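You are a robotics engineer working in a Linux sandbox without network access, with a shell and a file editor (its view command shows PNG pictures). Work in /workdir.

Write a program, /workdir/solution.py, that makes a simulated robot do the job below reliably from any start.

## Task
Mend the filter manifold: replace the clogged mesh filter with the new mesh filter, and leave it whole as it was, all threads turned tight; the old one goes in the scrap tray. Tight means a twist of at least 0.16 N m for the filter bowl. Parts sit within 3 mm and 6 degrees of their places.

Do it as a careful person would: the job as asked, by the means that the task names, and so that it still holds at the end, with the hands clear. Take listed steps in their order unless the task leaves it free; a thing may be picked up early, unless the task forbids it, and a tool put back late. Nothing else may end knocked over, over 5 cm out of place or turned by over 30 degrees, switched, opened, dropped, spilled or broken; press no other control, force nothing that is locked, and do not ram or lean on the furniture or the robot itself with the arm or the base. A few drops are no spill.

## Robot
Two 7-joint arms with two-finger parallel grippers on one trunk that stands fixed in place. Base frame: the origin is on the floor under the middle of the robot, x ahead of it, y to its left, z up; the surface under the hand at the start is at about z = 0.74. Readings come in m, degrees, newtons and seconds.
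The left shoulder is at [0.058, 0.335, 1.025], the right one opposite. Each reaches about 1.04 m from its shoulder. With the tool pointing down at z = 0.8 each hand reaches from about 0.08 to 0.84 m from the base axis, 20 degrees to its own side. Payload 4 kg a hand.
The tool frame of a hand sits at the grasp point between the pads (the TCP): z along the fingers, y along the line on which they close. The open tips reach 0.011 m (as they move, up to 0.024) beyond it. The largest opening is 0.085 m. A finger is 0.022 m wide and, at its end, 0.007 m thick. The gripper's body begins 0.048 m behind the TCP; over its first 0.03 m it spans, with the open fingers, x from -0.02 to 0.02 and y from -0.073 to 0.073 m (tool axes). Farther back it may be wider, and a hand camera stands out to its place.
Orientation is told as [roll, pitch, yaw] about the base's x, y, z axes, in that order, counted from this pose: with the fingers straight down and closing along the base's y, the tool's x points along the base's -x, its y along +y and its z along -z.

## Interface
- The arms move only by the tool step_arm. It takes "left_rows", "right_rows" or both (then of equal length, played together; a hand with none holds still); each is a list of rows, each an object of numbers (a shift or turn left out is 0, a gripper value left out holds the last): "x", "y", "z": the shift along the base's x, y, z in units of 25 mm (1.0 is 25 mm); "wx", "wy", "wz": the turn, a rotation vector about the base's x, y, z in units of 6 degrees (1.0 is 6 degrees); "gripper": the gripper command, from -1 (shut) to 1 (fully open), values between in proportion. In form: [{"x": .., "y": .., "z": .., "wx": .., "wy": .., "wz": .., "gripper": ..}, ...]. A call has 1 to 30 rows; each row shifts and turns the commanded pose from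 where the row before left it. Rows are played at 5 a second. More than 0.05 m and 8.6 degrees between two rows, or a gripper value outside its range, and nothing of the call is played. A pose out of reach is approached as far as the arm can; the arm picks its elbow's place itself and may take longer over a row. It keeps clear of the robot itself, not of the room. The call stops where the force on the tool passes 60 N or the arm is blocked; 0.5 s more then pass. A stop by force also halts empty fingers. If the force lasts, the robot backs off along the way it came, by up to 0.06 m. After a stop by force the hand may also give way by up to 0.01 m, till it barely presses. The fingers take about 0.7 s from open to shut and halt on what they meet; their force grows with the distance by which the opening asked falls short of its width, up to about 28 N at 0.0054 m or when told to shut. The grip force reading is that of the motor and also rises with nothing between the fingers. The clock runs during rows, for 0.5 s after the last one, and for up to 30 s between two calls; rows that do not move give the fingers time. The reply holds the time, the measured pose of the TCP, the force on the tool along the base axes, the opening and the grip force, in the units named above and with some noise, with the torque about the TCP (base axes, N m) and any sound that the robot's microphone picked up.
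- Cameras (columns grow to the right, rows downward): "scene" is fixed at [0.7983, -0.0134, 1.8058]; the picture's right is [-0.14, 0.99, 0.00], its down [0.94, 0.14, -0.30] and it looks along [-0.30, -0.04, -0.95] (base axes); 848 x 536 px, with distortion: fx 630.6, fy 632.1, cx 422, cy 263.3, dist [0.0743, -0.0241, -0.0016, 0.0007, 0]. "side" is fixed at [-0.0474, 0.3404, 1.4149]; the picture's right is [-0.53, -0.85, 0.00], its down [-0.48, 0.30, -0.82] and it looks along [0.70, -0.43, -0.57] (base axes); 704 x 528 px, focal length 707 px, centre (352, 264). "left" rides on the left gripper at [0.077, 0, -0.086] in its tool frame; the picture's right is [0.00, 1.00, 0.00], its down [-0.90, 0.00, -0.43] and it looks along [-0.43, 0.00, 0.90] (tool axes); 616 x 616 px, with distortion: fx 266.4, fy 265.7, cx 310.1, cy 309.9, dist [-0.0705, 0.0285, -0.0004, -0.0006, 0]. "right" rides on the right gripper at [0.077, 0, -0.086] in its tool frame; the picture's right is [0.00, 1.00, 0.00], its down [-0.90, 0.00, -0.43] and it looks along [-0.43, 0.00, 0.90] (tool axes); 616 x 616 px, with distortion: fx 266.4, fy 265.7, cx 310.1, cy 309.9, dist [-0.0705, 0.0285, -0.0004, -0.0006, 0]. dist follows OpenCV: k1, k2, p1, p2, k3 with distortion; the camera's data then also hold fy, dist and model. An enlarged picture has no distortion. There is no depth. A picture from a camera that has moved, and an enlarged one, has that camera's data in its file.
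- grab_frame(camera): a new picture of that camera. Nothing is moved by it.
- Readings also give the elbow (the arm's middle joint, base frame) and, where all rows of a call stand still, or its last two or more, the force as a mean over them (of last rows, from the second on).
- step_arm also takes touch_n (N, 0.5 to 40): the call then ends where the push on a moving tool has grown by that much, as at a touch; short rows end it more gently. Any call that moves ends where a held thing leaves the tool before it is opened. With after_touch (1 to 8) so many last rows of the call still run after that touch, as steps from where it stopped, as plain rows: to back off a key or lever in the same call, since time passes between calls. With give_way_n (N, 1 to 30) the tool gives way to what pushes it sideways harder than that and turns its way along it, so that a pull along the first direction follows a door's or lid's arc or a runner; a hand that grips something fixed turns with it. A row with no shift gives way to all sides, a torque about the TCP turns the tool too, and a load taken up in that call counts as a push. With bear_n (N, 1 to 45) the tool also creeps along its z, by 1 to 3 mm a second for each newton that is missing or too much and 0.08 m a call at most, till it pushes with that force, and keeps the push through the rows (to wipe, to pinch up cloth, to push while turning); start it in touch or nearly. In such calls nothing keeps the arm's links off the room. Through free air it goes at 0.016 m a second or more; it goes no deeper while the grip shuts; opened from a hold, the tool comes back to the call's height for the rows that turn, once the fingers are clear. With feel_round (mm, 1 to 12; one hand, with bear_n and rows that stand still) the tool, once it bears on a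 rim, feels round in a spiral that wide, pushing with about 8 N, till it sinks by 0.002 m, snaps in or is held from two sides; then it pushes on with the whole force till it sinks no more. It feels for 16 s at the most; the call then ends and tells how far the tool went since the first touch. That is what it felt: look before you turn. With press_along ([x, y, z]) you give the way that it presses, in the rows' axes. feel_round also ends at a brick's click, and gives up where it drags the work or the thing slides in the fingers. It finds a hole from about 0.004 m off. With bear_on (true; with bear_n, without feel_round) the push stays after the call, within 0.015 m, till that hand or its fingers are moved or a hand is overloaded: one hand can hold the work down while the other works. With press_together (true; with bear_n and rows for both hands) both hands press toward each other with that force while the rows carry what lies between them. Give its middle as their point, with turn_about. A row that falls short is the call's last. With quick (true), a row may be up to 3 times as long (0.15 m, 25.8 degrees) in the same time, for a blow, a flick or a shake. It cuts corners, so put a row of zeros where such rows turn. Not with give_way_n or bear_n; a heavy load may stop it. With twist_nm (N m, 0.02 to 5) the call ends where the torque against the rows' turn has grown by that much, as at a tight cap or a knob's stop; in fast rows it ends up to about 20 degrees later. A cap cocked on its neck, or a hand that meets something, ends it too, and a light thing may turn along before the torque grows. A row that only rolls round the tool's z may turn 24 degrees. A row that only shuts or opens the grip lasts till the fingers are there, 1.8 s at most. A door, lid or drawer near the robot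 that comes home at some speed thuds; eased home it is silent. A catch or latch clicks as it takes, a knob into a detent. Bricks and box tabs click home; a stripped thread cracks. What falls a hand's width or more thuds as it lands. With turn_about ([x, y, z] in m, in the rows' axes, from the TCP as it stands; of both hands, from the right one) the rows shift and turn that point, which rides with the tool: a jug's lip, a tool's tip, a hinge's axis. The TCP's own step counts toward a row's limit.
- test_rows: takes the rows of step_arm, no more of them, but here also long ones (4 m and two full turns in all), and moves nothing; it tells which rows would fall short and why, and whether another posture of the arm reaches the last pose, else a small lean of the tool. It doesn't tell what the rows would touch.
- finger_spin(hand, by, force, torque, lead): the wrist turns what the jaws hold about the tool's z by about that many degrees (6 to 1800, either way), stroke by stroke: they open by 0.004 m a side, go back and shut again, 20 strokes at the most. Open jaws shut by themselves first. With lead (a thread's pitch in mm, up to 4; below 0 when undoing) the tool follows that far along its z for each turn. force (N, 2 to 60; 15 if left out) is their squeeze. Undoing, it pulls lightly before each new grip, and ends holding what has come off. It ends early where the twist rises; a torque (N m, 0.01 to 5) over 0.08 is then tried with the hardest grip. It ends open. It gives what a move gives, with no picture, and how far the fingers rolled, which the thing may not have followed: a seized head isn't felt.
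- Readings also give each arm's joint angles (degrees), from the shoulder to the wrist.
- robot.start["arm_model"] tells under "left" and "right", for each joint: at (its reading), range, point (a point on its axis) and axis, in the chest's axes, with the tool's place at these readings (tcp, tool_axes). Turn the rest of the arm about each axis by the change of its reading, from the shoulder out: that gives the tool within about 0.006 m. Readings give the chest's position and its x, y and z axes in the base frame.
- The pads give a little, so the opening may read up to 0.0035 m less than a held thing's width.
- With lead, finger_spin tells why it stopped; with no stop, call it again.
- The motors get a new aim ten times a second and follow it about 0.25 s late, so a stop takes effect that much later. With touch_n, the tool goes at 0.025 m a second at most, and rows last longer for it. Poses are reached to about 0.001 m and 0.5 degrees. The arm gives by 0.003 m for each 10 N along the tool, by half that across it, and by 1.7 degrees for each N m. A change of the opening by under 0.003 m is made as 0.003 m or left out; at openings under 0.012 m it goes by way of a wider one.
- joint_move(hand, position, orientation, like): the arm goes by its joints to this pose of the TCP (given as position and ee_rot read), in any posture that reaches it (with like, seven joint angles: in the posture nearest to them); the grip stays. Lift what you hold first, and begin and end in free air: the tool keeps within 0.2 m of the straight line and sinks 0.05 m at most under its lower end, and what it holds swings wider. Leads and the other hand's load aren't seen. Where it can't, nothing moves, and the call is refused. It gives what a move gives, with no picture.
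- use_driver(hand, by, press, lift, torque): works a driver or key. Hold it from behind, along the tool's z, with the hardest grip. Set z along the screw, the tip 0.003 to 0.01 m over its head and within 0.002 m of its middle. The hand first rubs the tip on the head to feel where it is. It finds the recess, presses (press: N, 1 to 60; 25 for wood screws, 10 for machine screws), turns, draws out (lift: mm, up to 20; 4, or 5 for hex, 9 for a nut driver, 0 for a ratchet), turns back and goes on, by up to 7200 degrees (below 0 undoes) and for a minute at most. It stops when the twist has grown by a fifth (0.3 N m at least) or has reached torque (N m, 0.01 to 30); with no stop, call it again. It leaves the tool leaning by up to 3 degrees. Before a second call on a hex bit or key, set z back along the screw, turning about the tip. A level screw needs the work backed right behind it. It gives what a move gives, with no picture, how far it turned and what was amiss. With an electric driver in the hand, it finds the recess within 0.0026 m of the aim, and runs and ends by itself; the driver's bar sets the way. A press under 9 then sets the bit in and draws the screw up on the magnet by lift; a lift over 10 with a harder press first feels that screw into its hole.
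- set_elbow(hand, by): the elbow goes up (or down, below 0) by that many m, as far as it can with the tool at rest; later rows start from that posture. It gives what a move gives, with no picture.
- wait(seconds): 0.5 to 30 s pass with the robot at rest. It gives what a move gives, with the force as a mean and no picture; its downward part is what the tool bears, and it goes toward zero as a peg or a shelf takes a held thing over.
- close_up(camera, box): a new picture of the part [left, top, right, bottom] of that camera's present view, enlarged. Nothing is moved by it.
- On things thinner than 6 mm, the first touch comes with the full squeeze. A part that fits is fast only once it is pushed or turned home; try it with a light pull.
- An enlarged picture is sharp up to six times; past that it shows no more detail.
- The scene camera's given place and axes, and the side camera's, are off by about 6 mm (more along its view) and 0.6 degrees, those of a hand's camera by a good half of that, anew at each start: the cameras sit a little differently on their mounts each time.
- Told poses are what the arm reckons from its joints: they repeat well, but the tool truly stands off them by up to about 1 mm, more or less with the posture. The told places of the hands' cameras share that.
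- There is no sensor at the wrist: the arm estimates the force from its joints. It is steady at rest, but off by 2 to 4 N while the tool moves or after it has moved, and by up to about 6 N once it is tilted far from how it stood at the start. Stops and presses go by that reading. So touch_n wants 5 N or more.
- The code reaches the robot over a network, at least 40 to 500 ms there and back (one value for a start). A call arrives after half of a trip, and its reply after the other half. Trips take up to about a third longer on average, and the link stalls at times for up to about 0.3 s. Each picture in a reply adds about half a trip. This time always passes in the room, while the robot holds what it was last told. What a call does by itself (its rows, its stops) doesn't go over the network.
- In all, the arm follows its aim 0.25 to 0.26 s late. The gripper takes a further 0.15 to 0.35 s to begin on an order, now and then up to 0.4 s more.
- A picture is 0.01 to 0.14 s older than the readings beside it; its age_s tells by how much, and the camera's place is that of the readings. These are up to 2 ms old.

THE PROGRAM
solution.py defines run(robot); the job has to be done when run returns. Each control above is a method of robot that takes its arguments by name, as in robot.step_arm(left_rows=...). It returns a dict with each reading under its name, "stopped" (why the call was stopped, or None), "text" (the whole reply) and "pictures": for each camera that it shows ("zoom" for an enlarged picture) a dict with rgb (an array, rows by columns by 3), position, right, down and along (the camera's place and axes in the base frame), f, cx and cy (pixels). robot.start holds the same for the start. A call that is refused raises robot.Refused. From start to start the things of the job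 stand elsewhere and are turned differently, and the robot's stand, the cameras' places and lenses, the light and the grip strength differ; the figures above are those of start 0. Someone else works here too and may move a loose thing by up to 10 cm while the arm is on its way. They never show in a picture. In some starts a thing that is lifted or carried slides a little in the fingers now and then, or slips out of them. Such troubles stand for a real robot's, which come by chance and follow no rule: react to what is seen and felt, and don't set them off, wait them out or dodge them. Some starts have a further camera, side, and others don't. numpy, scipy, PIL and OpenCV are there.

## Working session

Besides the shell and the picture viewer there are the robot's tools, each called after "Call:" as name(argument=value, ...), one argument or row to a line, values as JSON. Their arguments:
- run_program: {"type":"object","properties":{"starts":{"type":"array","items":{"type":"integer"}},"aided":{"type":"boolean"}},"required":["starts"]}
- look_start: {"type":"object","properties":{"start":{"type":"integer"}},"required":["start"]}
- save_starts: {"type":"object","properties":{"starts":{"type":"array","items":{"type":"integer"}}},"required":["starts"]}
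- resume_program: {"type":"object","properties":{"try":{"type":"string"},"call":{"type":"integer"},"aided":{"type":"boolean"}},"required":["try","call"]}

Start 0 reads:
clock: 0.0
left_position: [0.485, 0.2447, 1.0652]
left_ee_rot: [0.0, 0.1, 0.0]
left_contact_force: [0.0, 0.0, 0.0]
left_torque: [0.0, 0.0, 0.0]
left_finger_gap: 0.0851
left_finger_force: 0.1
left_joint angles: [-24.8, 26.4, -57.1, 81.1, 22.0, 84.3, 148.4]
left_elbow: [0.222, 0.414, 1.404]
right_position: [0.3467, -0.1457, 1.1597]
right_ee_rot: [0.0, 0.0, 0.1]
right_contact_force: [0.0, 0.0, 0.0]
right_torque: [0.0, 0.0, 0.0]
right_finger_gap: 0.0851
right_finger_force: 0.1
right_joint angles: [8.4, 4.9, -26.9, 81.1, 2.2, 94.5, 145.1]
right_elbow: [0.0941, -0.331, 1.4441]
chest position: [-0.0001, -0.0, 1.0248]
chest axes: [[1.0, 0.0004, 0.0], [-0.0004, 1.0, 0.0], [0.0, 0.0, 1.0]]
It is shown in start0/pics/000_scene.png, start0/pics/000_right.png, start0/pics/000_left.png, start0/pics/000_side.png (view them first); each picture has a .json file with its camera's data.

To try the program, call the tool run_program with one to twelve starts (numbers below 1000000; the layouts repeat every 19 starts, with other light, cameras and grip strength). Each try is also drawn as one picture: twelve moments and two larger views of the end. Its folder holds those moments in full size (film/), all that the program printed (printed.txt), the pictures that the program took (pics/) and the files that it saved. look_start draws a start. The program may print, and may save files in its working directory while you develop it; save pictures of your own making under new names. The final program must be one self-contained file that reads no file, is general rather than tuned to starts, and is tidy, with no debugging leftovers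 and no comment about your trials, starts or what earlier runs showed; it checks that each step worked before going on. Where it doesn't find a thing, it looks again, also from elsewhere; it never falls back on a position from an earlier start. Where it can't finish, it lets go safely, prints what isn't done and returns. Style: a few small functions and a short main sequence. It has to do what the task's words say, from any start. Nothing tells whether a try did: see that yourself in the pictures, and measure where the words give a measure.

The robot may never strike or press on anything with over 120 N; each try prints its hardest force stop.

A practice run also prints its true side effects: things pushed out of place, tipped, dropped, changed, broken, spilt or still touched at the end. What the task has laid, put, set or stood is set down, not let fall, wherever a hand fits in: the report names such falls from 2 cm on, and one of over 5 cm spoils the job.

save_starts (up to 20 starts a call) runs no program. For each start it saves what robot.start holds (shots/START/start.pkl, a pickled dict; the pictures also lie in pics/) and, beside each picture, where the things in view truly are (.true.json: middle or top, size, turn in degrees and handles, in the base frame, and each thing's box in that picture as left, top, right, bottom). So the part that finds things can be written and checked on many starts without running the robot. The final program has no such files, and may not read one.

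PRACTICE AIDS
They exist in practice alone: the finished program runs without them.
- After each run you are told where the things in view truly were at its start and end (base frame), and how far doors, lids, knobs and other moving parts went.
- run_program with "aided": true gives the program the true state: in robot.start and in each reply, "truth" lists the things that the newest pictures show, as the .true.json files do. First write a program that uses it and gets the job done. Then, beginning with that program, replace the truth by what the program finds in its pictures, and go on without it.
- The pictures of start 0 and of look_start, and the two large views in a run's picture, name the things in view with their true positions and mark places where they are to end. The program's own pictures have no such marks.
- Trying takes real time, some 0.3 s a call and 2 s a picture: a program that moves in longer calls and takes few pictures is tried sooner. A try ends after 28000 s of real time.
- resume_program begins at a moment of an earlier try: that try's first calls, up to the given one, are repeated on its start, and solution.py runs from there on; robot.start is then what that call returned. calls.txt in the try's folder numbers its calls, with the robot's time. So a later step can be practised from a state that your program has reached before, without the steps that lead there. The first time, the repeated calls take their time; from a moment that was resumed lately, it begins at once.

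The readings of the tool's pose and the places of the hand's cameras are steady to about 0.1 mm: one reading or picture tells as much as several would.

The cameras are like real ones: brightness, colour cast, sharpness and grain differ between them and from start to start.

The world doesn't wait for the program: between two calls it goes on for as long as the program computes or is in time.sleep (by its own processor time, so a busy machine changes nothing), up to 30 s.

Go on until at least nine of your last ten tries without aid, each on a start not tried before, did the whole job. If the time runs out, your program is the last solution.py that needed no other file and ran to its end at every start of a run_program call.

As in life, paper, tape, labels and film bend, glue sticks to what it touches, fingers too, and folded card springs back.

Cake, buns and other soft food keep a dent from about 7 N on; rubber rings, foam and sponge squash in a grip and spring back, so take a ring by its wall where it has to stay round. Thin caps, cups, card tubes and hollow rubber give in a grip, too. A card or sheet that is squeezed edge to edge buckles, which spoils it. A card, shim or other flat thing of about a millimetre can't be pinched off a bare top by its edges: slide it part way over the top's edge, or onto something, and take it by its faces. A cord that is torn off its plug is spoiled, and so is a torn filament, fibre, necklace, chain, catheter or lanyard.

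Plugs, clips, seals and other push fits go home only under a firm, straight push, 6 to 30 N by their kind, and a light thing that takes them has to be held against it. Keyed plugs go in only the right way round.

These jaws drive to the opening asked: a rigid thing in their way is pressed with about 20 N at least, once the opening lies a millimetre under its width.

```bash
cd /workdir; ls -laR . | head -60; cat start0/pics/*.json
```

```text
.:
total 16
drwxr-xr-x  4 agent agent 4096 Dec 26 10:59 .
drwxr-xr-x 22 root  root  4096 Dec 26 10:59 ..
drwxr-xr-x  2 agent agent 4096 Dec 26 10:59 pics
drwxr-xr-x  3 agent agent 4096 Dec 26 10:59 start0

./pics:
total 8
drwxr-xr-x 2 agent agent 4096 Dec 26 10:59 .
drwxr-xr-x 4 agent agent 4096 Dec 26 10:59 ..

./start0:
total 12
drwxr-xr-x 3 agent agent 4096 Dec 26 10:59 .
drwxr-xr-x 4 agent agent 4096 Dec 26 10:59 ..
drwxr-xr-x 2 agent agent 4096 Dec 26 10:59 pics

./start0/pics:
total 2048
drwxr-xr-x 2 agent agent   4096 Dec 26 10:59 .
drwxr-xr-x 3 agent agent   4096 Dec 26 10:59 ..
-rw-r--r-- 1 agent agent    274 Jan  1  1970 000_left.json
-rw-r--r-- 1 agent agent 381427 Jan  1  1970 000_left.png
-rw-r--r-- 1 agent agent    276 Jan  1  1970 000_right.json
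-rw-r--r-- 1 agent agent 545985 Jan  1  1970 000_right.png
-rw-r--r-- 1 agent agent    278 Jan  1  1970 000_scene.json
-rw-r--r-- 1 agent agent 598792 Jan  1  1970 000_scene.png
-rw-r--r-- 1 agent agent    198 Jan  1  1970 000_side.json
-rw-r--r-- 1 agent agent 535633 Jan  1  1970 000_side.png
{"position": [0.4085, 0.2451, 1.1505], "right": [-0.0011, 1.0, 0.0001], "down": [0.9039, 0.001, 0.4277], "along": [0.4277, 0.0006, -0.9039], "f": 266.4, "cx": 310.1, "cy": 309.9, "fy": 265.7, "dist": [-0.0705, 0.0285, -0.0004, -0.0006, 0], "model": "radial", "age_s": 0.026}{"position": [0.2698, -0.1459, 1.2457], "right": [-0.0026, 1.0, 0.0014], "down": [0.9033, 0.0018, 0.4291], "along": [0.4291, 0.0024, -0.9033], "f": 266.4, "cx": 310.1, "cy": 309.9, "fy": 265.7, "dist": [-0.0705, 0.0285, -0.0004, -0.0006, 0], "model": "radial", "age_s": 0.029}{"position": [0.7983, -0.0134, 1.8058], "right": [-0.1427, 0.9898, 0.0], "down": [0.9444, 0.1361, -0.2993], "along": [-0.2963, -0.0427, -0.9541], "f": 630.6, "cx": 422.0, "cy": 263.3, "fy": 632.1, "dist": [0.0743, -0.0241, -0.0016, 0.0007, 0], "model": "radial", "age_s": 0.042}{"position": [-0.0474, 0.3404, 1.4149], "right": [-0.5272, -0.8497, 0.0], "down": [-0.4839, 0.3002, -0.822], "along": [0.6985, -0.4334, -0.5694], "f": 707.1, "cx": 352.0, "cy": 264.0, "age_s": 0.04}
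```

View /workdir/start0/pics/000_scene.png

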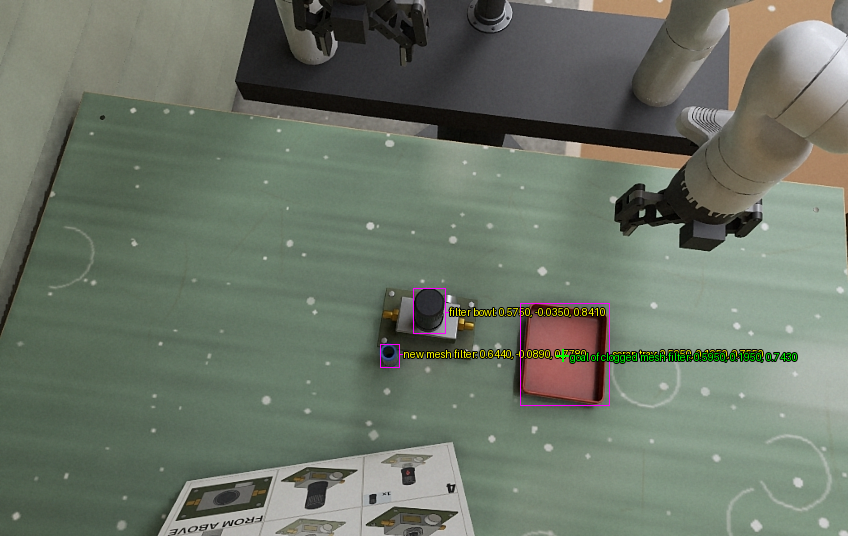

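View /workdir/start0/pics/000_right.png

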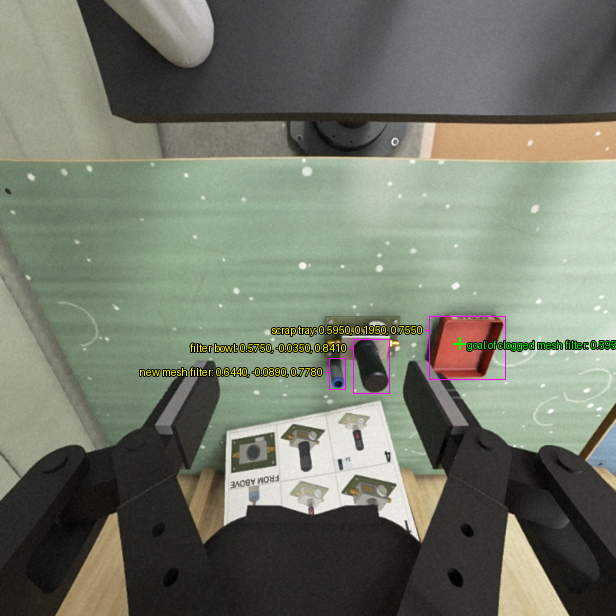

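View /workdir/start0/pics/000_left.png

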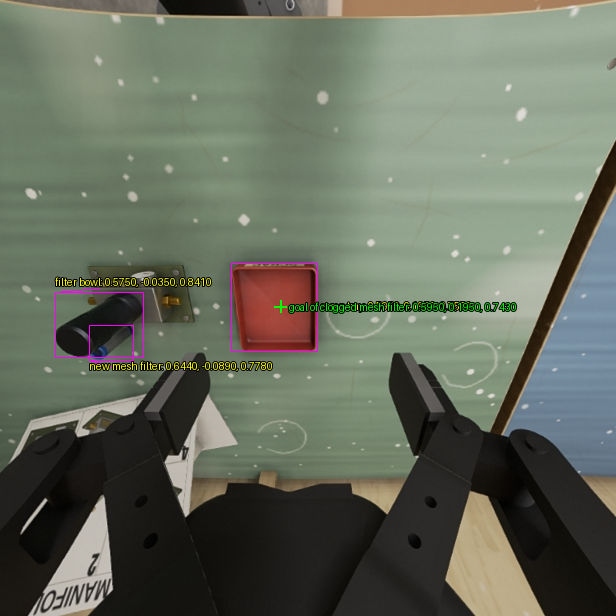

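View /workdir/start0/pics/000_side.png

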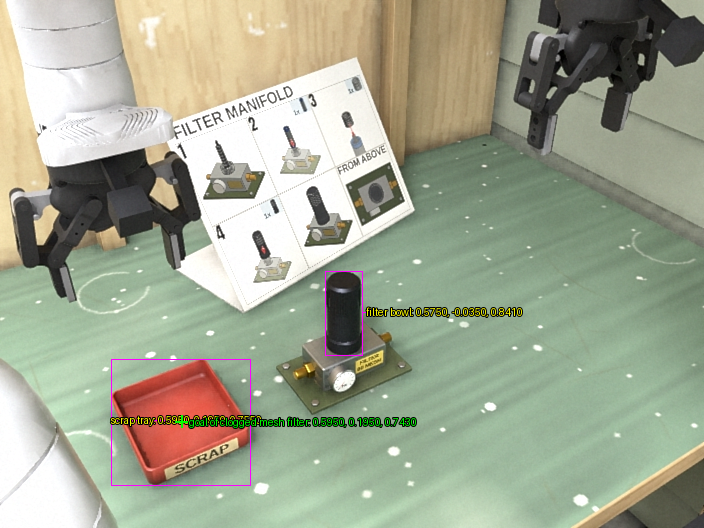

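Call:
save_starts(
  starts=[0,1,2,3,4,5,6,7,8,9,10,11,12,13,14,15,16,17,18],
)

```text
shots/0: start.pkl, pics/000_scene.true.json, pics/000_right.true.json, pics/000_left.true.json, pics/000_side.true.json
shots/1: start.pkl, pics/000_scene.true.json, pics/000_right.true.json, pics/000_left.true.json, pics/000_side.true.json
shots/2: start.pkl, pics/000_scene.true.json, pics/000_right.true.json, pics/000_left.true.json, pics/000_side.true.json
shots/3: start.pkl, pics/000_scene.true.json, pics/000_right.true.json, pics/000_left.true.json, pics/000_side.true.json
shots/4: start.pkl, pics/000_scene.true.json, pics/000_right.true.json, pics/000_left.true.json, pics/000_side.true.json
shots/5: start.pkl, pics/000_scene.true.json, pics/000_right.true.json, pics/000_left.true.json, pics/000_side.true.json
shots/6: start.pkl, pics/000_scene.true.json, pics/000_right.true.json, pics/000_left.true.json, pics/000_side.true.json
shots/7: start.pkl, pics/000_scene.true.json, pics/000_right.true.json, pics/000_left.true.json, pics/000_side.true.json
shots/8: start.pkl, pics/000_scene.true.json, pics/000_right.true.json, pics/000_left.true.json, pics/000_side.true.json
shots/9: start.pkl, pics/000_scene.true.json, pics/000_right.true.json, pics/000_left.true.json, pics/000_side.true.json
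shots/10: start.pkl, pics/000_scene.true.json, pics/000_right.true.json, pics/000_left.true.json, pics/000_side.true.json
shots/11: start.pkl, pics/000_scene.true.json, pics/000_right.true.json, pics/000_left.true.json, pics/000_side.true.json
shots/12: start.pkl, pics/000_scene.true.json, pics/000_right.true.json, pics/000_left.true.json, pics/000_side.true.json
shots/13: start.pkl, pics/000_scene.true.json, pics/000_right.true.json, pics/000_left.true.json, pics/000_side.true.json
shots/14: start.pkl, pics/000_scene.true.json, pics/000_right.true.json, pics/000_left.true.json, pics/000_side.true.json
shots/15: start.pkl, pics/000_scene.true.json, pics/000_right.true.json, pics/000_left.true.json, pics/000_side.true.json
shots/16: start.pkl, pics/000_scene.true.json, pics/000_right.true.json, pics/000_left.true.json, pics/000_side.true.json
shots/17: start.pkl, pics/000_scene.true.json, pics/000_right.true.json, pics/000_left.true.json, pics/000_side.true.json
shots/18: start.pkl, pics/000_scene.true.json, pics/000_right.true.json, pics/000_left.true.json, pics/000_side.true.json
```

```bash
cd /workdir; ls shots shots/0 shots/0/* ; cat shots/0/pics/*true.json; nproc; free -g; python3 -V; python3 -c "import cv2, scipy, numpy; print(cv2.__version__, scipy.__version__, numpy.__version__)"; pip list 2>/dev/null
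```

```text
shots/0/start.pkl

shots:
0
1
10
11
12
13
14
15
16
17
18
2
3
4
5
6
7
8
9

shots/0:
pics
start.pkl

shots/0/pics:
000_left.json
000_left.png
000_left.true.json
000_right.json
000_right.png
000_right.true.json
000_scene.json
000_scene.png
000_scene.true.json
000_side.json
000_side.png
000_side.true.json
{"time_s": 0.0, "things": [{"name": "new mesh filter", "centre": [0.644, -0.089, 0.778], "size": [0.026, 0.026, 0.076], "yaw": 151.0, "tilt": 0, "foot_top_z": [0.74, 0.816], "box": [89, 325, 133, 360]}, {"name": "filter bowl", "centre": [0.575, -0.035, 0.841], "size": [0.049, 0.049, 0.106], "yaw": -90.0, "tilt": 0, "foot_top_z": [0.788, 0.894], "box": [55, 292, 143, 357]}, {"name": "scrap tray", "top": [0.595, 0.195, 0.743], "size": [0.114, 0.134], "yaw": -90.0}, {"name": "scrap tray", "centre": [0.595, 0.195, 0.755], "size": [0.13, 0.15, 0.03], "yaw": -90.0, "tilt": 0, "foot_top_z": [0.74, 0.77], "box": [231, 263, 317, 351]}]}{"time_s": 0.0, "things": [{"name": "new mesh filter", "centre": [0.644, -0.089, 0.778], "size": [0.026, 0.026, 0.076], "yaw": 151.0, "tilt": 0, "foot_top_z": [0.74, 0.816], "box": [329, 358, 345, 389]}, {"name": "filter bowl", "centre": [0.575, -0.035, 0.841], "size": [0.049, 0.049, 0.106], "yaw": -90.0, "tilt": 0, "foot_top_z": [0.788, 0.894], "box": [353, 339, 389, 393]}, {"name": "scrap tray", "top": [0.595, 0.195, 0.743], "size": [0.114, 0.134], "yaw": -90.0}, {"name": "scrap tray", "centre": [0.595, 0.195, 0.755], "size": [0.13, 0.15, 0.03], "yaw": -90.0, "tilt": 0, "foot_top_z": [0.74, 0.77], "box": [429, 316, 505, 379]}]}{"time_s": 0.0, "things": [{"name": "new mesh filter", "centre": [0.644, -0.089, 0.778], "size": [0.026, 0.026, 0.076], "yaw": 151.0, "tilt": 0, "foot_top_z": [0.74, 0.816], "box": [380, 344, 399, 367]}, {"name":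 "filter bowl", "centre": [0.575, -0.035, 0.841], "size": [0.049, 0.049, 0.106], "yaw": -90.0, "tilt": 0, "foot_top_z": [0.788, 0.894], "box": [413, 288, 445, 333]}, {"name": "scrap tray", "top": [0.595, 0.195, 0.743], "size": [0.114, 0.134], "yaw": -90.0}, {"name": "scrap tray", "centre": [0.595, 0.195, 0.755], "size": [0.13, 0.15, 0.03], "yaw": -90.0, "tilt": 0, "foot_top_z": [0.74, 0.77], "box": [520, 303, 609, 405]}]}{"time_s": 0.0, "things": [{"name": "new mesh filter", "centre": [0.644, -0.089, 0.778], "size": [0.026, 0.026, 0.076], "yaw": 151.0, "tilt": 0, "foot_top_z": [0.74, 0.816]}, {"name": "filter bowl", "centre": [0.575, -0.035, 0.841], "size": [0.049, 0.049, 0.106], "yaw": -90.0, "tilt": 0, "foot_top_z": [0.788, 0.894], "box": [325, 271, 362, 355]}, {"name": "scrap tray", "top": [0.595, 0.195, 0.743], "size": [0.114, 0.134], "yaw": -90.0}, {"name": "scrap tray", "centre": [0.595, 0.195, 0.755], "size": [0.13, 0.15, 0.03], "yaw": -90.0, "tilt": 0, "foot_top_z": [0.74, 0.77], "box": [111, 359, 250, 485]}]}2
               total        used        free      shared  buff/cache   available
Mem:               3           0           3           0           0           3
Swap:              0           0           0
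Python 3.13.15
4.12.0 1.16.1 2.3.5
```

```bash
cd /workdir; cat > /tmp/a.py <<'E'
import pickle, json, numpy as np, cv2
for s in range(19):
    d=pickle.load(open(f'shots/{s}/start.pkl','rb'))
    print('==',s, list(d['pictures']), d['left_position'], d['right_position'], d['chest position'], d['pictures']['scene']['position'], d['pictures']['scene']['rgb'].shape, d['pictures']['left']['rgb'].shape, d['pictures']['left']['f'])
    t=json.load(open(f'shots/{s}/pics/000_scene.true.json'))
    for x in t['things']:
        print('   ',{k:v for k,v in x.items() if k!='box'})
d=pickle.load(open(f'shots/0/start.pkl','rb'))
for k,v in d.items():
    if k!='pictures': print(k,':',v)
print({k:v for k,v in d['pictures']['left'].items() if k!='rgb'})
E
python3 /tmp/a.py
```

```text
== 0 ['scene', 'right', 'left', 'side'] [0.485, 0.2447, 1.0652] [0.3467, -0.1457, 1.1597] [-0.0001, -0.0, 1.0248] [ 0.7983 -0.0134  1.8058] (536, 848, 3) (616, 616, 3) 266.4
    {'name': 'new mesh filter', 'centre': [0.644, -0.089, 0.778], 'size': [0.026, 0.026, 0.076], 'yaw': 151.0, 'tilt': 0, 'foot_top_z': [0.74, 0.816]}
    {'name': 'filter bowl', 'centre': [0.575, -0.035, 0.841], 'size': [0.049, 0.049, 0.106], 'yaw': -90.0, 'tilt': 0, 'foot_top_z': [0.788, 0.894]}
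    {'name': 'scrap tray', 'top': [0.595, 0.195, 0.743], 'size': [0.114, 0.134], 'yaw': -90.0}
    {'name': 'scrap tray', 'centre': [0.595, 0.195, 0.755], 'size': [0.13, 0.15, 0.03], 'yaw': -90.0, 'tilt': 0, 'foot_top_z': [0.74, 0.77]}
== 1 ['scene', 'right', 'left', 'side'] [0.3963, 0.2329, 1.1388] [0.4254, -0.1742, 1.1529] [0.0001, 0.0, 1.0249] [0.7538 0.0061 1.7511] (536, 848, 3) (616, 616, 3) 266.4
    {'name': 'new mesh filter', 'centre': [0.704, 0.015, 0.778], 'size': [0.026, 0.026, 0.076], 'yaw': 133.0, 'tilt': 0, 'foot_top_z': [0.74, 0.816]}
    {'name': 'filter bowl', 'centre': [0.625, -0.035, 0.841], 'size': [0.049, 0.049, 0.106], 'yaw': -90.0, 'tilt': 0, 'foot_top_z': [0.788, 0.894]}
    {'name': 'scrap tray', 'top': [0.645, 0.195, 0.743], 'size': [0.114, 0.134], 'yaw': -90.0}
== 2 ['scene', 'right', 'left', 'side'] [0.4248, 0.1766, 1.0827] [0.4373, -0.1423, 1.1204] [0.0001, 0.0, 1.0247] [ 0.2719 -0.0429  1.8095] (536, 848, 3) (616, 616, 3) 266.4
    {'name': 'new mesh filter', 'centre': [0.387, -0.109, 0.778], 'size': [0.026, 0.026, 0.076], 'yaw': -125.0, 'tilt': 0, 'foot_top_z': [0.74, 0.816]}
    {'name': 'filter bowl', 'centre': [0.525, -0.035, 0.841], 'size': [0.049, 0.049, 0.106], 'yaw': -90.0, 'tilt': 0, 'foot_top_z': [0.788, 0.894]}
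    {'name': 'scrap tray', 'top': [0.545, 0.195, 0.743], 'size': [0.114, 0.134], 'yaw': -90.0}
    {'name': 'scrap tray', 'centre': [0.545, 0.195, 0.755], 'size': [0.13, 0.15, 0.03], 'yaw': -90.0, 'tilt': 0, 'foot_top_z': [0.74, 0.77]}
== 3 ['scene', 'right', 'left', 'side'] [0.4104, 0.2072, 1.128] [0.3507, -0.1368, 1.1596] [0.0001, -0.0001, 1.0247] [ 0.3013 -0.0384  1.7154] (536, 848, 3) (616, 616, 3) 266.4
    {'name': 'new mesh filter', 'centre': [0.703, 0.096, 0.778], 'size': [0.026, 0.026, 0.076], 'yaw': 17.0, 'tilt': 0, 'foot_top_z': [0.74, 0.816]}
    {'name': 'filter bowl', 'centre': [0.675, -0.035, 0.841], 'size': [0.049, 0.049, 0.106], 'yaw': -90.0, 'tilt': 0, 'foot_top_z': [0.788, 0.894]}
    {'name': 'scrap tray', 'top': [0.695, 0.195, 0.743], 'size': [0.114, 0.134], 'yaw': -90.0}
== 4 ['scene', 'right', 'left', 'side'] [0.3577, 0.1166, 1.1565] [0.4214, -0.184, 1.1098] [-0.0001, -0.0001, 1.0248] [ 0.2736 -0.1295  1.7245] (536, 848, 3) (616, 616, 3) 266.4
    {'name': 'new mesh filter', 'centre': [0.459, -0.132, 0.778], 'size': [0.026, 0.026, 0.076], 'yaw': 12.0, 'tilt': 0, 'foot_top_z': [0.74, 0.816]}
    {'name': 'filter bowl', 'centre': [0.525, -0.085, 0.841], 'size': [0.049, 0.049, 0.106], 'yaw': -90.0, 'tilt': 0, 'foot_top_z': [0.788, 0.894]}
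    {'name': 'scrap tray', 'top': [0.545, 0.145, 0.743], 'size': [0.114, 0.134], 'yaw': -90.0}
== 5 ['scene', 'right', 'left', 'side'] [0.439, 0.1371, 1.135] [0.4694, -0.275, 1.0741] [0.0001, -0.0001, 1.0248] [0.4107 0.1759 1.7221] (536, 848, 3) (616, 616, 3) 266.4
    {'name': 'new mesh filter', 'centre': [0.683, -0.271, 0.778], 'size': [0.026, 0.026, 0.076], 'yaw': -27.0, 'tilt': 0, 'foot_top_z': [0.74, 0.816]}
    {'name': 'filter bowl', 'centre': [0.625, -0.035, 0.841], 'size': [0.049, 0.049, 0.106], 'yaw': -90.0, 'tilt': 0, 'foot_top_z': [0.788, 0.894]}
    {'name': 'scrap tray', 'top': [0.645, 0.195, 0.743], 'size': [0.114, 0.134], 'yaw': -90.0}
    {'name': 'scrap tray', 'centre': [0.645, 0.195, 0.755], 'size': [0.13, 0.15, 0.03], 'yaw': -90.0, 'tilt': 0, 'foot_top_z': [0.74, 0.77]}
== 6 ['scene', 'right', 'left', 'side'] [0.4288, 0.1659, 1.0865] [0.4039, -0.2185, 1.0947] [0.0001, -0.0002, 1.0248] [0.375  0.0193 1.7712] (536, 848, 3) (616, 616, 3) 266.4
    {'name': 'new mesh filter', 'centre': [0.812, -0.29, 0.778], 'size': [0.026, 0.026, 0.076], 'yaw': 50.0, 'tilt': 0, 'foot_top_z': [0.74, 0.816]}
    {'name': 'filter bowl', 'centre': [0.625, -0.035, 0.841], 'size': [0.049, 0.049, 0.106], 'yaw': -90.0, 'tilt': 0, 'foot_top_z': [0.788, 0.894]}
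    {'name': 'scrap tray', 'top': [0.645, 0.195, 0.743], 'size': [0.114, 0.134], 'yaw': -90.0}
    {'name': 'scrap tray', 'centre': [0.645, 0.195, 0.755], 'size': [0.13, 0.15, 0.03], 'yaw': -90.0, 'tilt': 0, 'foot_top_z': [0.74, 0.77]}
== 7 ['scene', 'right', 'left', 'side'] [0.4536, 0.0744, 1.085] [0.4766, -0.2607, 1.06] [0.0, 0.0001, 1.0248] [ 0.2597 -0.174   1.7634] (536, 848, 3) (616, 616, 3) 266.4
    {'name': 'new mesh filter', 'centre': [0.648, -0.253, 0.778], 'size': [0.026, 0.026, 0.076], 'yaw': 30.0, 'tilt': 0, 'foot_top_z': [0.74, 0.816]}
    {'name': 'filter bowl', 'centre': [0.575, -0.135, 0.841], 'size': [0.049, 0.049, 0.106], 'yaw': -90.0, 'tilt': 0, 'foot_top_z': [0.788, 0.894]}
    {'name': 'scrap tray', 'top': [0.595, 0.095, 0.743], 'size': [0.114, 0.134], 'yaw': -90.0}
    {'name': 'scrap tray', 'centre': [0.595, 0.095, 0.755], 'size': [0.13, 0.15, 0.03], 'yaw': -90.0, 'tilt': 0, 'foot_top_z': [0.74, 0.77]}
== 8 ['scene', 'right', 'left', 'side'] [0.4208, 0.185, 1.1246] [0.3618, -0.1012, 1.1495] [-0.0, 0.0001, 1.0247] [0.6369 0.1611 1.7381] (536, 848, 3) (616, 616, 3) 266.4
    {'name': 'new mesh filter', 'centre': [0.634, -0.174, 0.778], 'size': [0.026, 0.026, 0.076], 'yaw': 2.0, 'tilt': 0, 'foot_top_z': [0.74, 0.816]}
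    {'name': 'filter bowl', 'centre': [0.575, 0.015, 0.841], 'size': [0.049, 0.049, 0.106], 'yaw': -90.0, 'tilt': 0, 'foot_top_z': [0.788, 0.894]}
    {'name': 'scrap tray', 'top': [0.595, 0.245, 0.743], 'size': [0.114, 0.134], 'yaw': -90.0}
    {'name': 'scrap tray', 'centre': [0.595, 0.245, 0.755], 'size': [0.13, 0.15, 0.03], 'yaw': -90.0, 'tilt': 0, 'foot_top_z': [0.74, 0.77]}
== 9 ['scene', 'right', 'left', 'side'] [0.412, 0.2041, 1.1006] [0.3603, -0.1075, 1.1622] [0.0, 0.0001, 1.0247] [0.2412 0.0728 1.7571] (536, 848, 3) (616, 616, 3) 266.4
    {'name': 'new mesh filter', 'centre': [0.487, -0.078, 0.778], 'size': [0.026, 0.026, 0.076], 'yaw': 74.0, 'tilt': 0, 'foot_top_z': [0.74, 0.816]}
    {'name': 'filter bowl', 'centre': [0.525, 0.015, 0.841], 'size': [0.049, 0.049, 0.106], 'yaw': -90.0, 'tilt': 0, 'foot_top_z': [0.788, 0.894]}
    {'name': 'scrap tray', 'top': [0.545, 0.245, 0.743], 'size': [0.114, 0.134], 'yaw': -90.0}
    {'name': 'scrap tray', 'centre': [0.545, 0.245, 0.755], 'size': [0.13, 0.15, 0.03], 'yaw': -90.0, 'tilt': 0, 'foot_top_z': [0.74, 0.77]}
== 10 ['scene', 'right', 'left', 'side'] [0.446, 0.1115, 1.1112] [0.4098, -0.2093, 1.0915] [0.0001, 0.0001, 1.025] [ 0.6526 -0.0352  1.8015] (536, 848, 3) (616, 616, 3) 266.4
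    {'name': 'new mesh filter', 'centre': [0.602, -0.118, 0.778], 'size': [0.026, 0.026, 0.076], 'yaw': 69.0, 'tilt': 0, 'foot_top_z': [0.74, 0.816]}
    {'name': 'filter bowl', 'centre': [0.675, -0.135, 0.841], 'size': [0.049, 0.049, 0.106], 'yaw': -90.0, 'tilt': 0, 'foot_top_z': [0.788, 0.894]}
    {'name': 'scrap tray', 'top': [0.695, 0.095, 0.743], 'size': [0.114, 0.134], 'yaw': -90.0}
    {'name': 'scrap tray', 'centre': [0.695, 0.095, 0.755], 'size': [0.13, 0.15, 0.03], 'yaw': -90.0, 'tilt': 0, 'foot_top_z': [0.74, 0.77]}
== 11 ['scene', 'right', 'left', 'side'] [0.3551, 0.1229, 1.1593] [0.3873, -0.2489, 1.1357] [-0.0001, -0.0001, 1.0249] [ 0.3592 -0.1491  1.729 ] (536, 848, 3) (616, 616, 3) 266.4
    {'name': 'new mesh filter', 'centre': [0.648, -0.151, 0.778], 'size': [0.026, 0.026, 0.076], 'yaw': -133.0, 'tilt': 0, 'foot_top_z': [0.74, 0.816]}
    {'name': 'filter bowl', 'centre': [0.575, -0.135, 0.841], 'size': [0.049, 0.049, 0.106], 'yaw': -90.0, 'tilt': 0, 'foot_top_z': [0.788, 0.894]}
    {'name': 'scrap tray', 'top': [0.595, 0.095, 0.743], 'size': [0.114, 0.134], 'yaw': -90.0}
== 12 ['scene', 'right', 'left', 'side'] [0.4453, 0.3116, 1.113] [0.3673, -0.0805, 1.1575] [-0.0, -0.0002, 1.0249] [0.2005 0.1789 2.0806] (536, 848, 3) (616, 616, 3) 266.4
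    {'name': 'new mesh filter', 'centre': [0.693, -0.14, 0.778], 'size': [0.026, 0.026, 0.076], 'yaw': 12.0, 'tilt': 0, 'foot_top_z': [0.74, 0.816]}
    {'name': 'filter bowl', 'centre': [0.575, 0.065, 0.841], 'size': [0.049, 0.049, 0.106], 'yaw': -90.0, 'tilt': 0, 'foot_top_z': [0.788, 0.894]}
    {'name': 'scrap tray', 'top': [0.595, 0.295, 0.743], 'size': [0.114, 0.134], 'yaw': -90.0}
    {'name': 'scrap tray', 'centre': [0.595, 0.295, 0.755], 'size': [0.13, 0.15, 0.03], 'yaw': -90.0, 'tilt': 0, 'foot_top_z': [0.74, 0.77]}
== 13 ['scene', 'right', 'left', 'side'] [0.4323, 0.1566, 1.0738] [0.4128, -0.2024, 1.0967] [-0.0001, -0.0001, 1.025] [ 0.2572 -0.1164  1.7677] (536, 848, 3) (616, 616, 3) 266.4
    {'name': 'new mesh filter', 'centre': [0.529, -0.175, 0.778], 'size': [0.026, 0.026, 0.076], 'yaw': -7.0, 'tilt': 0, 'foot_top_z': [0.74, 0.816]}
    {'name': 'filter bowl', 'centre': [0.625, 0.015, 0.841], 'size': [0.049, 0.049, 0.106], 'yaw': -90.0, 'tilt': 0, 'foot_top_z': [0.788, 0.894]}
    {'name': 'scrap tray', 'top': [0.645, 0.245, 0.743], 'size': [0.114, 0.134], 'yaw': -90.0}
    {'name': 'scrap tray', 'centre': [0.645, 0.245, 0.755], 'size': [0.13, 0.15, 0.03], 'yaw': -90.0, 'tilt': 0, 'foot_top_z': [0.74, 0.77]}
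== 14 ['scene', 'right', 'left', 'side'] [0.416, 0.1949, 1.1524] [0.4129, -0.2024, 1.1567] [0.0001, -0.0001, 1.0249] [0.3099 0.0275 1.7211] (536, 848, 3) (616, 616, 3) 266.4
    {'name': 'new mesh filter', 'centre': [0.534, -0.131, 0.778], 'size': [0.026, 0.026, 0.076], 'yaw': -97.0, 'tilt': 0, 'foot_top_z': [0.74, 0.816]}
    {'name': 'filter bowl', 'centre': [0.525, -0.035, 0.841], 'size': [0.049, 0.049, 0.106], 'yaw': -90.0, 'tilt': 0, 'foot_top_z': [0.788, 0.894]}
    {'name': 'scrap tray', 'top': [0.545, 0.195, 0.743], 'size': [0.114, 0.134], 'yaw': -90.0}
    {'name': 'scrap tray', 'centre': [0.545, 0.195, 0.755], 'size': [0.13, 0.15, 0.03], 'yaw': -90.0, 'tilt': 0, 'foot_top_z': [0.74, 0.77]}
== 15 ['scene', 'right', 'left', 'side'] [0.4068, 0.2157, 1.092] [0.4321, -0.1573, 1.1233] [0.0, -0.0, 1.0248] [ 0.1304 -0.0194  2.1332] (536, 848, 3) (616, 616, 3) 266.4
    {'name': 'new mesh filter', 'centre': [0.387, -0.07, 0.778], 'size': [0.026, 0.026, 0.076], 'yaw': -49.0, 'tilt': 0, 'foot_top_z': [0.74, 0.816]}
    {'name': 'filter bowl', 'centre': [0.525, -0.035, 0.841], 'size': [0.049, 0.049, 0.106], 'yaw': -90.0, 'tilt': 0, 'foot_top_z': [0.788, 0.894]}
    {'name': 'scrap tray', 'top': [0.545, 0.195, 0.743], 'size': [0.114, 0.134], 'yaw': -90.0}
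    {'name': 'scrap tray', 'centre': [0.545, 0.195, 0.755], 'size': [0.13, 0.15, 0.03], 'yaw': -90.0, 'tilt': 0, 'foot_top_z': [0.74, 0.77]}
== 16 ['scene', 'right', 'left', 'side'] [0.4288, 0.1655, 1.0743] [0.3641, -0.0945, 1.1521] [-0.0001, 0.0001, 1.0249] [ 0.5102 -0.0846  1.7748] (536, 848, 3) (616, 616, 3) 266.4
    {'name': 'new mesh filter', 'centre': [0.618, 0.057, 0.778], 'size': [0.026, 0.026, 0.076], 'yaw': -55.0, 'tilt': 0, 'foot_top_z': [0.74, 0.816]}
    {'name': 'filter bowl', 'centre': [0.525, -0.035, 0.841], 'size': [0.049, 0.049, 0.106], 'yaw': -90.0, 'tilt': 0, 'foot_top_z': [0.788, 0.894]}
    {'name': 'scrap tray', 'top': [0.545, 0.195, 0.743], 'size': [0.114, 0.134], 'yaw': -90.0}
    {'name': 'scrap tray', 'centre': [0.545, 0.195, 0.755], 'size': [0.13, 0.15, 0.03], 'yaw': -90.0, 'tilt': 0, 'foot_top_z': [0.74, 0.77]}
== 17 ['scene', 'right', 'left', 'side'] [0.4368, 0.1427, 1.1111] [0.4178, -0.1913, 1.128] [-0.0, 0.0, 1.0247] [ 0.204  -0.0219  1.7279] (536, 848, 3) (616, 616, 3) 266.4
    {'name': 'new mesh filter', 'centre': [0.581, -0.159, 0.778], 'size': [0.026, 0.026, 0.076], 'yaw': 63.0, 'tilt': 0, 'foot_top_z': [0.74, 0.816]}
    {'name': 'filter bowl', 'centre': [0.575, -0.035, 0.841], 'size': [0.049, 0.049, 0.106], 'yaw': -90.0, 'tilt': 0, 'foot_top_z': [0.788, 0.894]}
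    {'name': 'scrap tray', 'top': [0.595, 0.195, 0.743], 'size': [0.114, 0.134], 'yaw': -90.0}
    {'name': 'scrap tray', 'centre': [0.595, 0.195, 0.755], 'size': [0.13, 0.15, 0.03], 'yaw': -90.0, 'tilt': 0, 'foot_top_z': [0.74, 0.77]}
== 18 ['scene', 'right', 'left', 'side'] [0.432, 0.1573, 1.0963] [0.4339, -0.1524, 1.0746] [0.0, -0.0001, 1.0248] [ 0.3449 -0.0136  2.1143] (536, 848, 3) (616, 616, 3) 266.4
    {'name': 'new mesh filter', 'centre': [0.449, -0.069, 0.778], 'size': [0.026, 0.026, 0.076], 'yaw': -48.0, 'tilt': 0, 'foot_top_z': [0.74, 0.816]}
    {'name': 'filter bowl', 'centre': [0.575, -0.035, 0.841], 'size': [0.049, 0.049, 0.106], 'yaw': -90.0, 'tilt': 0, 'foot_top_z': [0.788, 0.894]}
    {'name': 'scrap tray', 'top': [0.595, 0.195, 0.743], 'size': [0.114, 0.134], 'yaw': -90.0}
    {'name': 'scrap tray', 'centre': [0.595, 0.195, 0.755], 'size': [0.13, 0.15, 0.03], 'yaw': -90.0, 'tilt': 0, 'foot_top_z': [0.74, 0.77]}
stopped : None
text : clock: 0.0
left_position: [0.485, 0.2447, 1.0652]
left_ee_rot: [0.0, 0.1, 0.0]
left_contact_force: [0.0, 0.0, 0.0]
left_torque: [0.0, 0.0, 0.0]
left_finger_gap: 0.0851
left_finger_force: 0.1
left_joint angles: [-24.8, 26.4, -57.1, 81.1, 22.0, 84.3, 148.4]
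left_elbow: [0.222, 0.414, 1.404]
right_position: [0.3467, -0.1457, 1.1597]
right_ee_rot: [0.0, 0.0, 0.1]
right_contact_force: [0.0, 0.0, 0.0]
right_torque: [0.0, 0.0, 0.0]
right_finger_gap: 0.0851
right_finger_force: 0.1
right_joint angles: [8.4, 4.9, -26.9, 81.1, 2.2, 94.5, 145.1]
right_elbow: [0.0941, -0.331, 1.4441]
chest position: [-0.0001, -0.0, 1.0248]
chest axes: [[1.0, 0.0004, 0.0], [-0.0004, 1.0, 0.0], [0.0, 0.0, 1.0]]
clock : 0.0
left_position : [0.485, 0.2447, 1.0652]
left_ee_rot : [0.0, 0.1, 0.0]
left_contact_force : [0.0, 0.0, 0.0]
left_torque : [0.0, 0.0, 0.0]
left_finger_gap : 0.0851
left_finger_force : 0.1
left_joint angles : [-24.8, 26.4, -57.1, 81.1, 22.0, 84.3, 148.4]
left_elbow : [0.222, 0.414, 1.404]
right_position : [0.3467, -0.1457, 1.1597]
right_ee_rot : [0.0, 0.0, 0.1]
right_contact_force : [0.0, 0.0, 0.0]
right_torque : [0.0, 0.0, 0.0]
right_finger_gap : 0.0851
right_finger_force : 0.1
right_joint angles : [8.4, 4.9, -26.9, 81.1, 2.2, 94.5, 145.1]
right_elbow : [0.0941, -0.331, 1.4441]
chest position : [-0.0001, -0.0, 1.0248]
chest axes : [[1.0, 0.0004, 0.0], [-0.0004, 1.0, 0.0], [0.0, 0.0, 1.0]]
arm_model : {'left': {'at': [-24.79, 26.43, -57.05, 81.11, 21.98, 84.26, 148.39], 'range': [[-175.0, 175.0], [-126.0, 126.0], [-175.0, 175.0], [2.0, 145.0], [-175.0, 175.0], [-117.0, 117.0], [-175.0, 175.0]], 'point': [[0.06, 0.33, -0.1284], [0.0577, 0.3349, 0.0], [0.1401, 0.3799, 0.1884], [0.2222, 0.414, 0.3792], [0.3958, 0.3001, 0.3605], [0.4854, 0.2446, 0.3499], [0.4852, 0.2444, 0.1824]], 'axis': [[0.0, 0.0, -1.0], [-0.4193, 0.9079, 0.0], [0.4041, 0.1866, 0.8955], [0.4542, 0.8088, -0.3735], [0.8469, -0.5221, -0.1008], [0.5247, 0.8513, -0.0011], [-0.0012, -0.0006, -1.0]], 'slides': [False, False, False, False, False, False, False], 'tcp': [0.485, 0.2443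, 0.0404], 'tool_axes': [[-1.0, 0.0006, 0.0012], [0.0006, 1.0, -0.0006], [-0.0012, -0.0006, -1.0]]}, 'right': {'at': [8.36, 4.93, -26.9, 81.09, 2.21, 94.48, 145.08], 'range': [[-175.0, 175.0], [-126.0, 126.0], [-175.0, 175.0], [2.0, 145.0], [-175.0, 175.0], [-117.0, 117.0], [-175.0, 175.0]], 'point': [[0.06, -0.33, -0.1284], [0.0608, -0.3353, 0.0], [0.0796, -0.339, 0.2096], [0.0938, -0.3312, 0.4194], [0.2604, -0.2068, 0.4361], [0.3468, -0.1461, 0.4444], [0.3467, -0.1458, 0.277]], 'axis': [[0.0, 0.0, 1.0], [-0.1454, 0.9894, 0.0], [-0.0851, -0.0125, -0.9963], [-0.5756, 0.8168, 0.0389], [-0.8166, -0.5718, -0.0786], [-0.5736, 0.8192, 0.0004], [-0.0002, -0.0007, 1.0]], 'slides': [False, False, False, False, False, False, False], 'tcp': [0.3468, -0.1457, 0.1349], 'tool_axes': [[-1.0, -0.0014, -0.0002], [-0.0014, 1.0, 0.0007], [0.0002, 0.0007, -1.0]]}}
{'position': array([0.4085, 0.2451, 1.1505]), 'right': array([-1.1e-03,  1.0e+00,  1.0e-04]), 'down': array([0.9039, 0.001 , 0.4277]), 'along': array([ 4.277e-01,  6.000e-04, -9.039e-01]), 'f': 266.4, 'cx': 310.1, 'cy': 309.9, 'fy': 265.7, 'dist': array([-0.0705,  0.0285, -0.0004, -0.0006,  0.    ]), 'model': 'radial', 'age_s': 0.026}
```

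```bash
cd /workdir; mkdir -p v; cat > /tmp/a.py <<'E'
import pickle, json, numpy as np, cv2
for cam,w in (('scene',480),('side',400),('right',380),('left',380)):
    ims=[]
    for s in range(19):
        d=pickle.load(open(f'shots/{s}/start.pkl','rb'))
        im=d['pictures'][cam]['rgb'][:,:,::-1]
        im=cv2.resize(im,(w,int(im.shape[0]*w/im.shape[1])),interpolation=cv2.INTER_AREA)
        cv2.putText(im,str(s),(5,25),0,0.8,(0,255,255),2)
        ims.append(im)
    ims.append(ims[0]*0)
    n=4 if cam=='scene' else 5
    cv2.imwrite(f'v/all_{cam}.png',np.vstack([np.hstack(ims[i:i+n]) for i in range(0,20,n)]))
E
python3 /tmp/a.py
```

```text
(no output)
```

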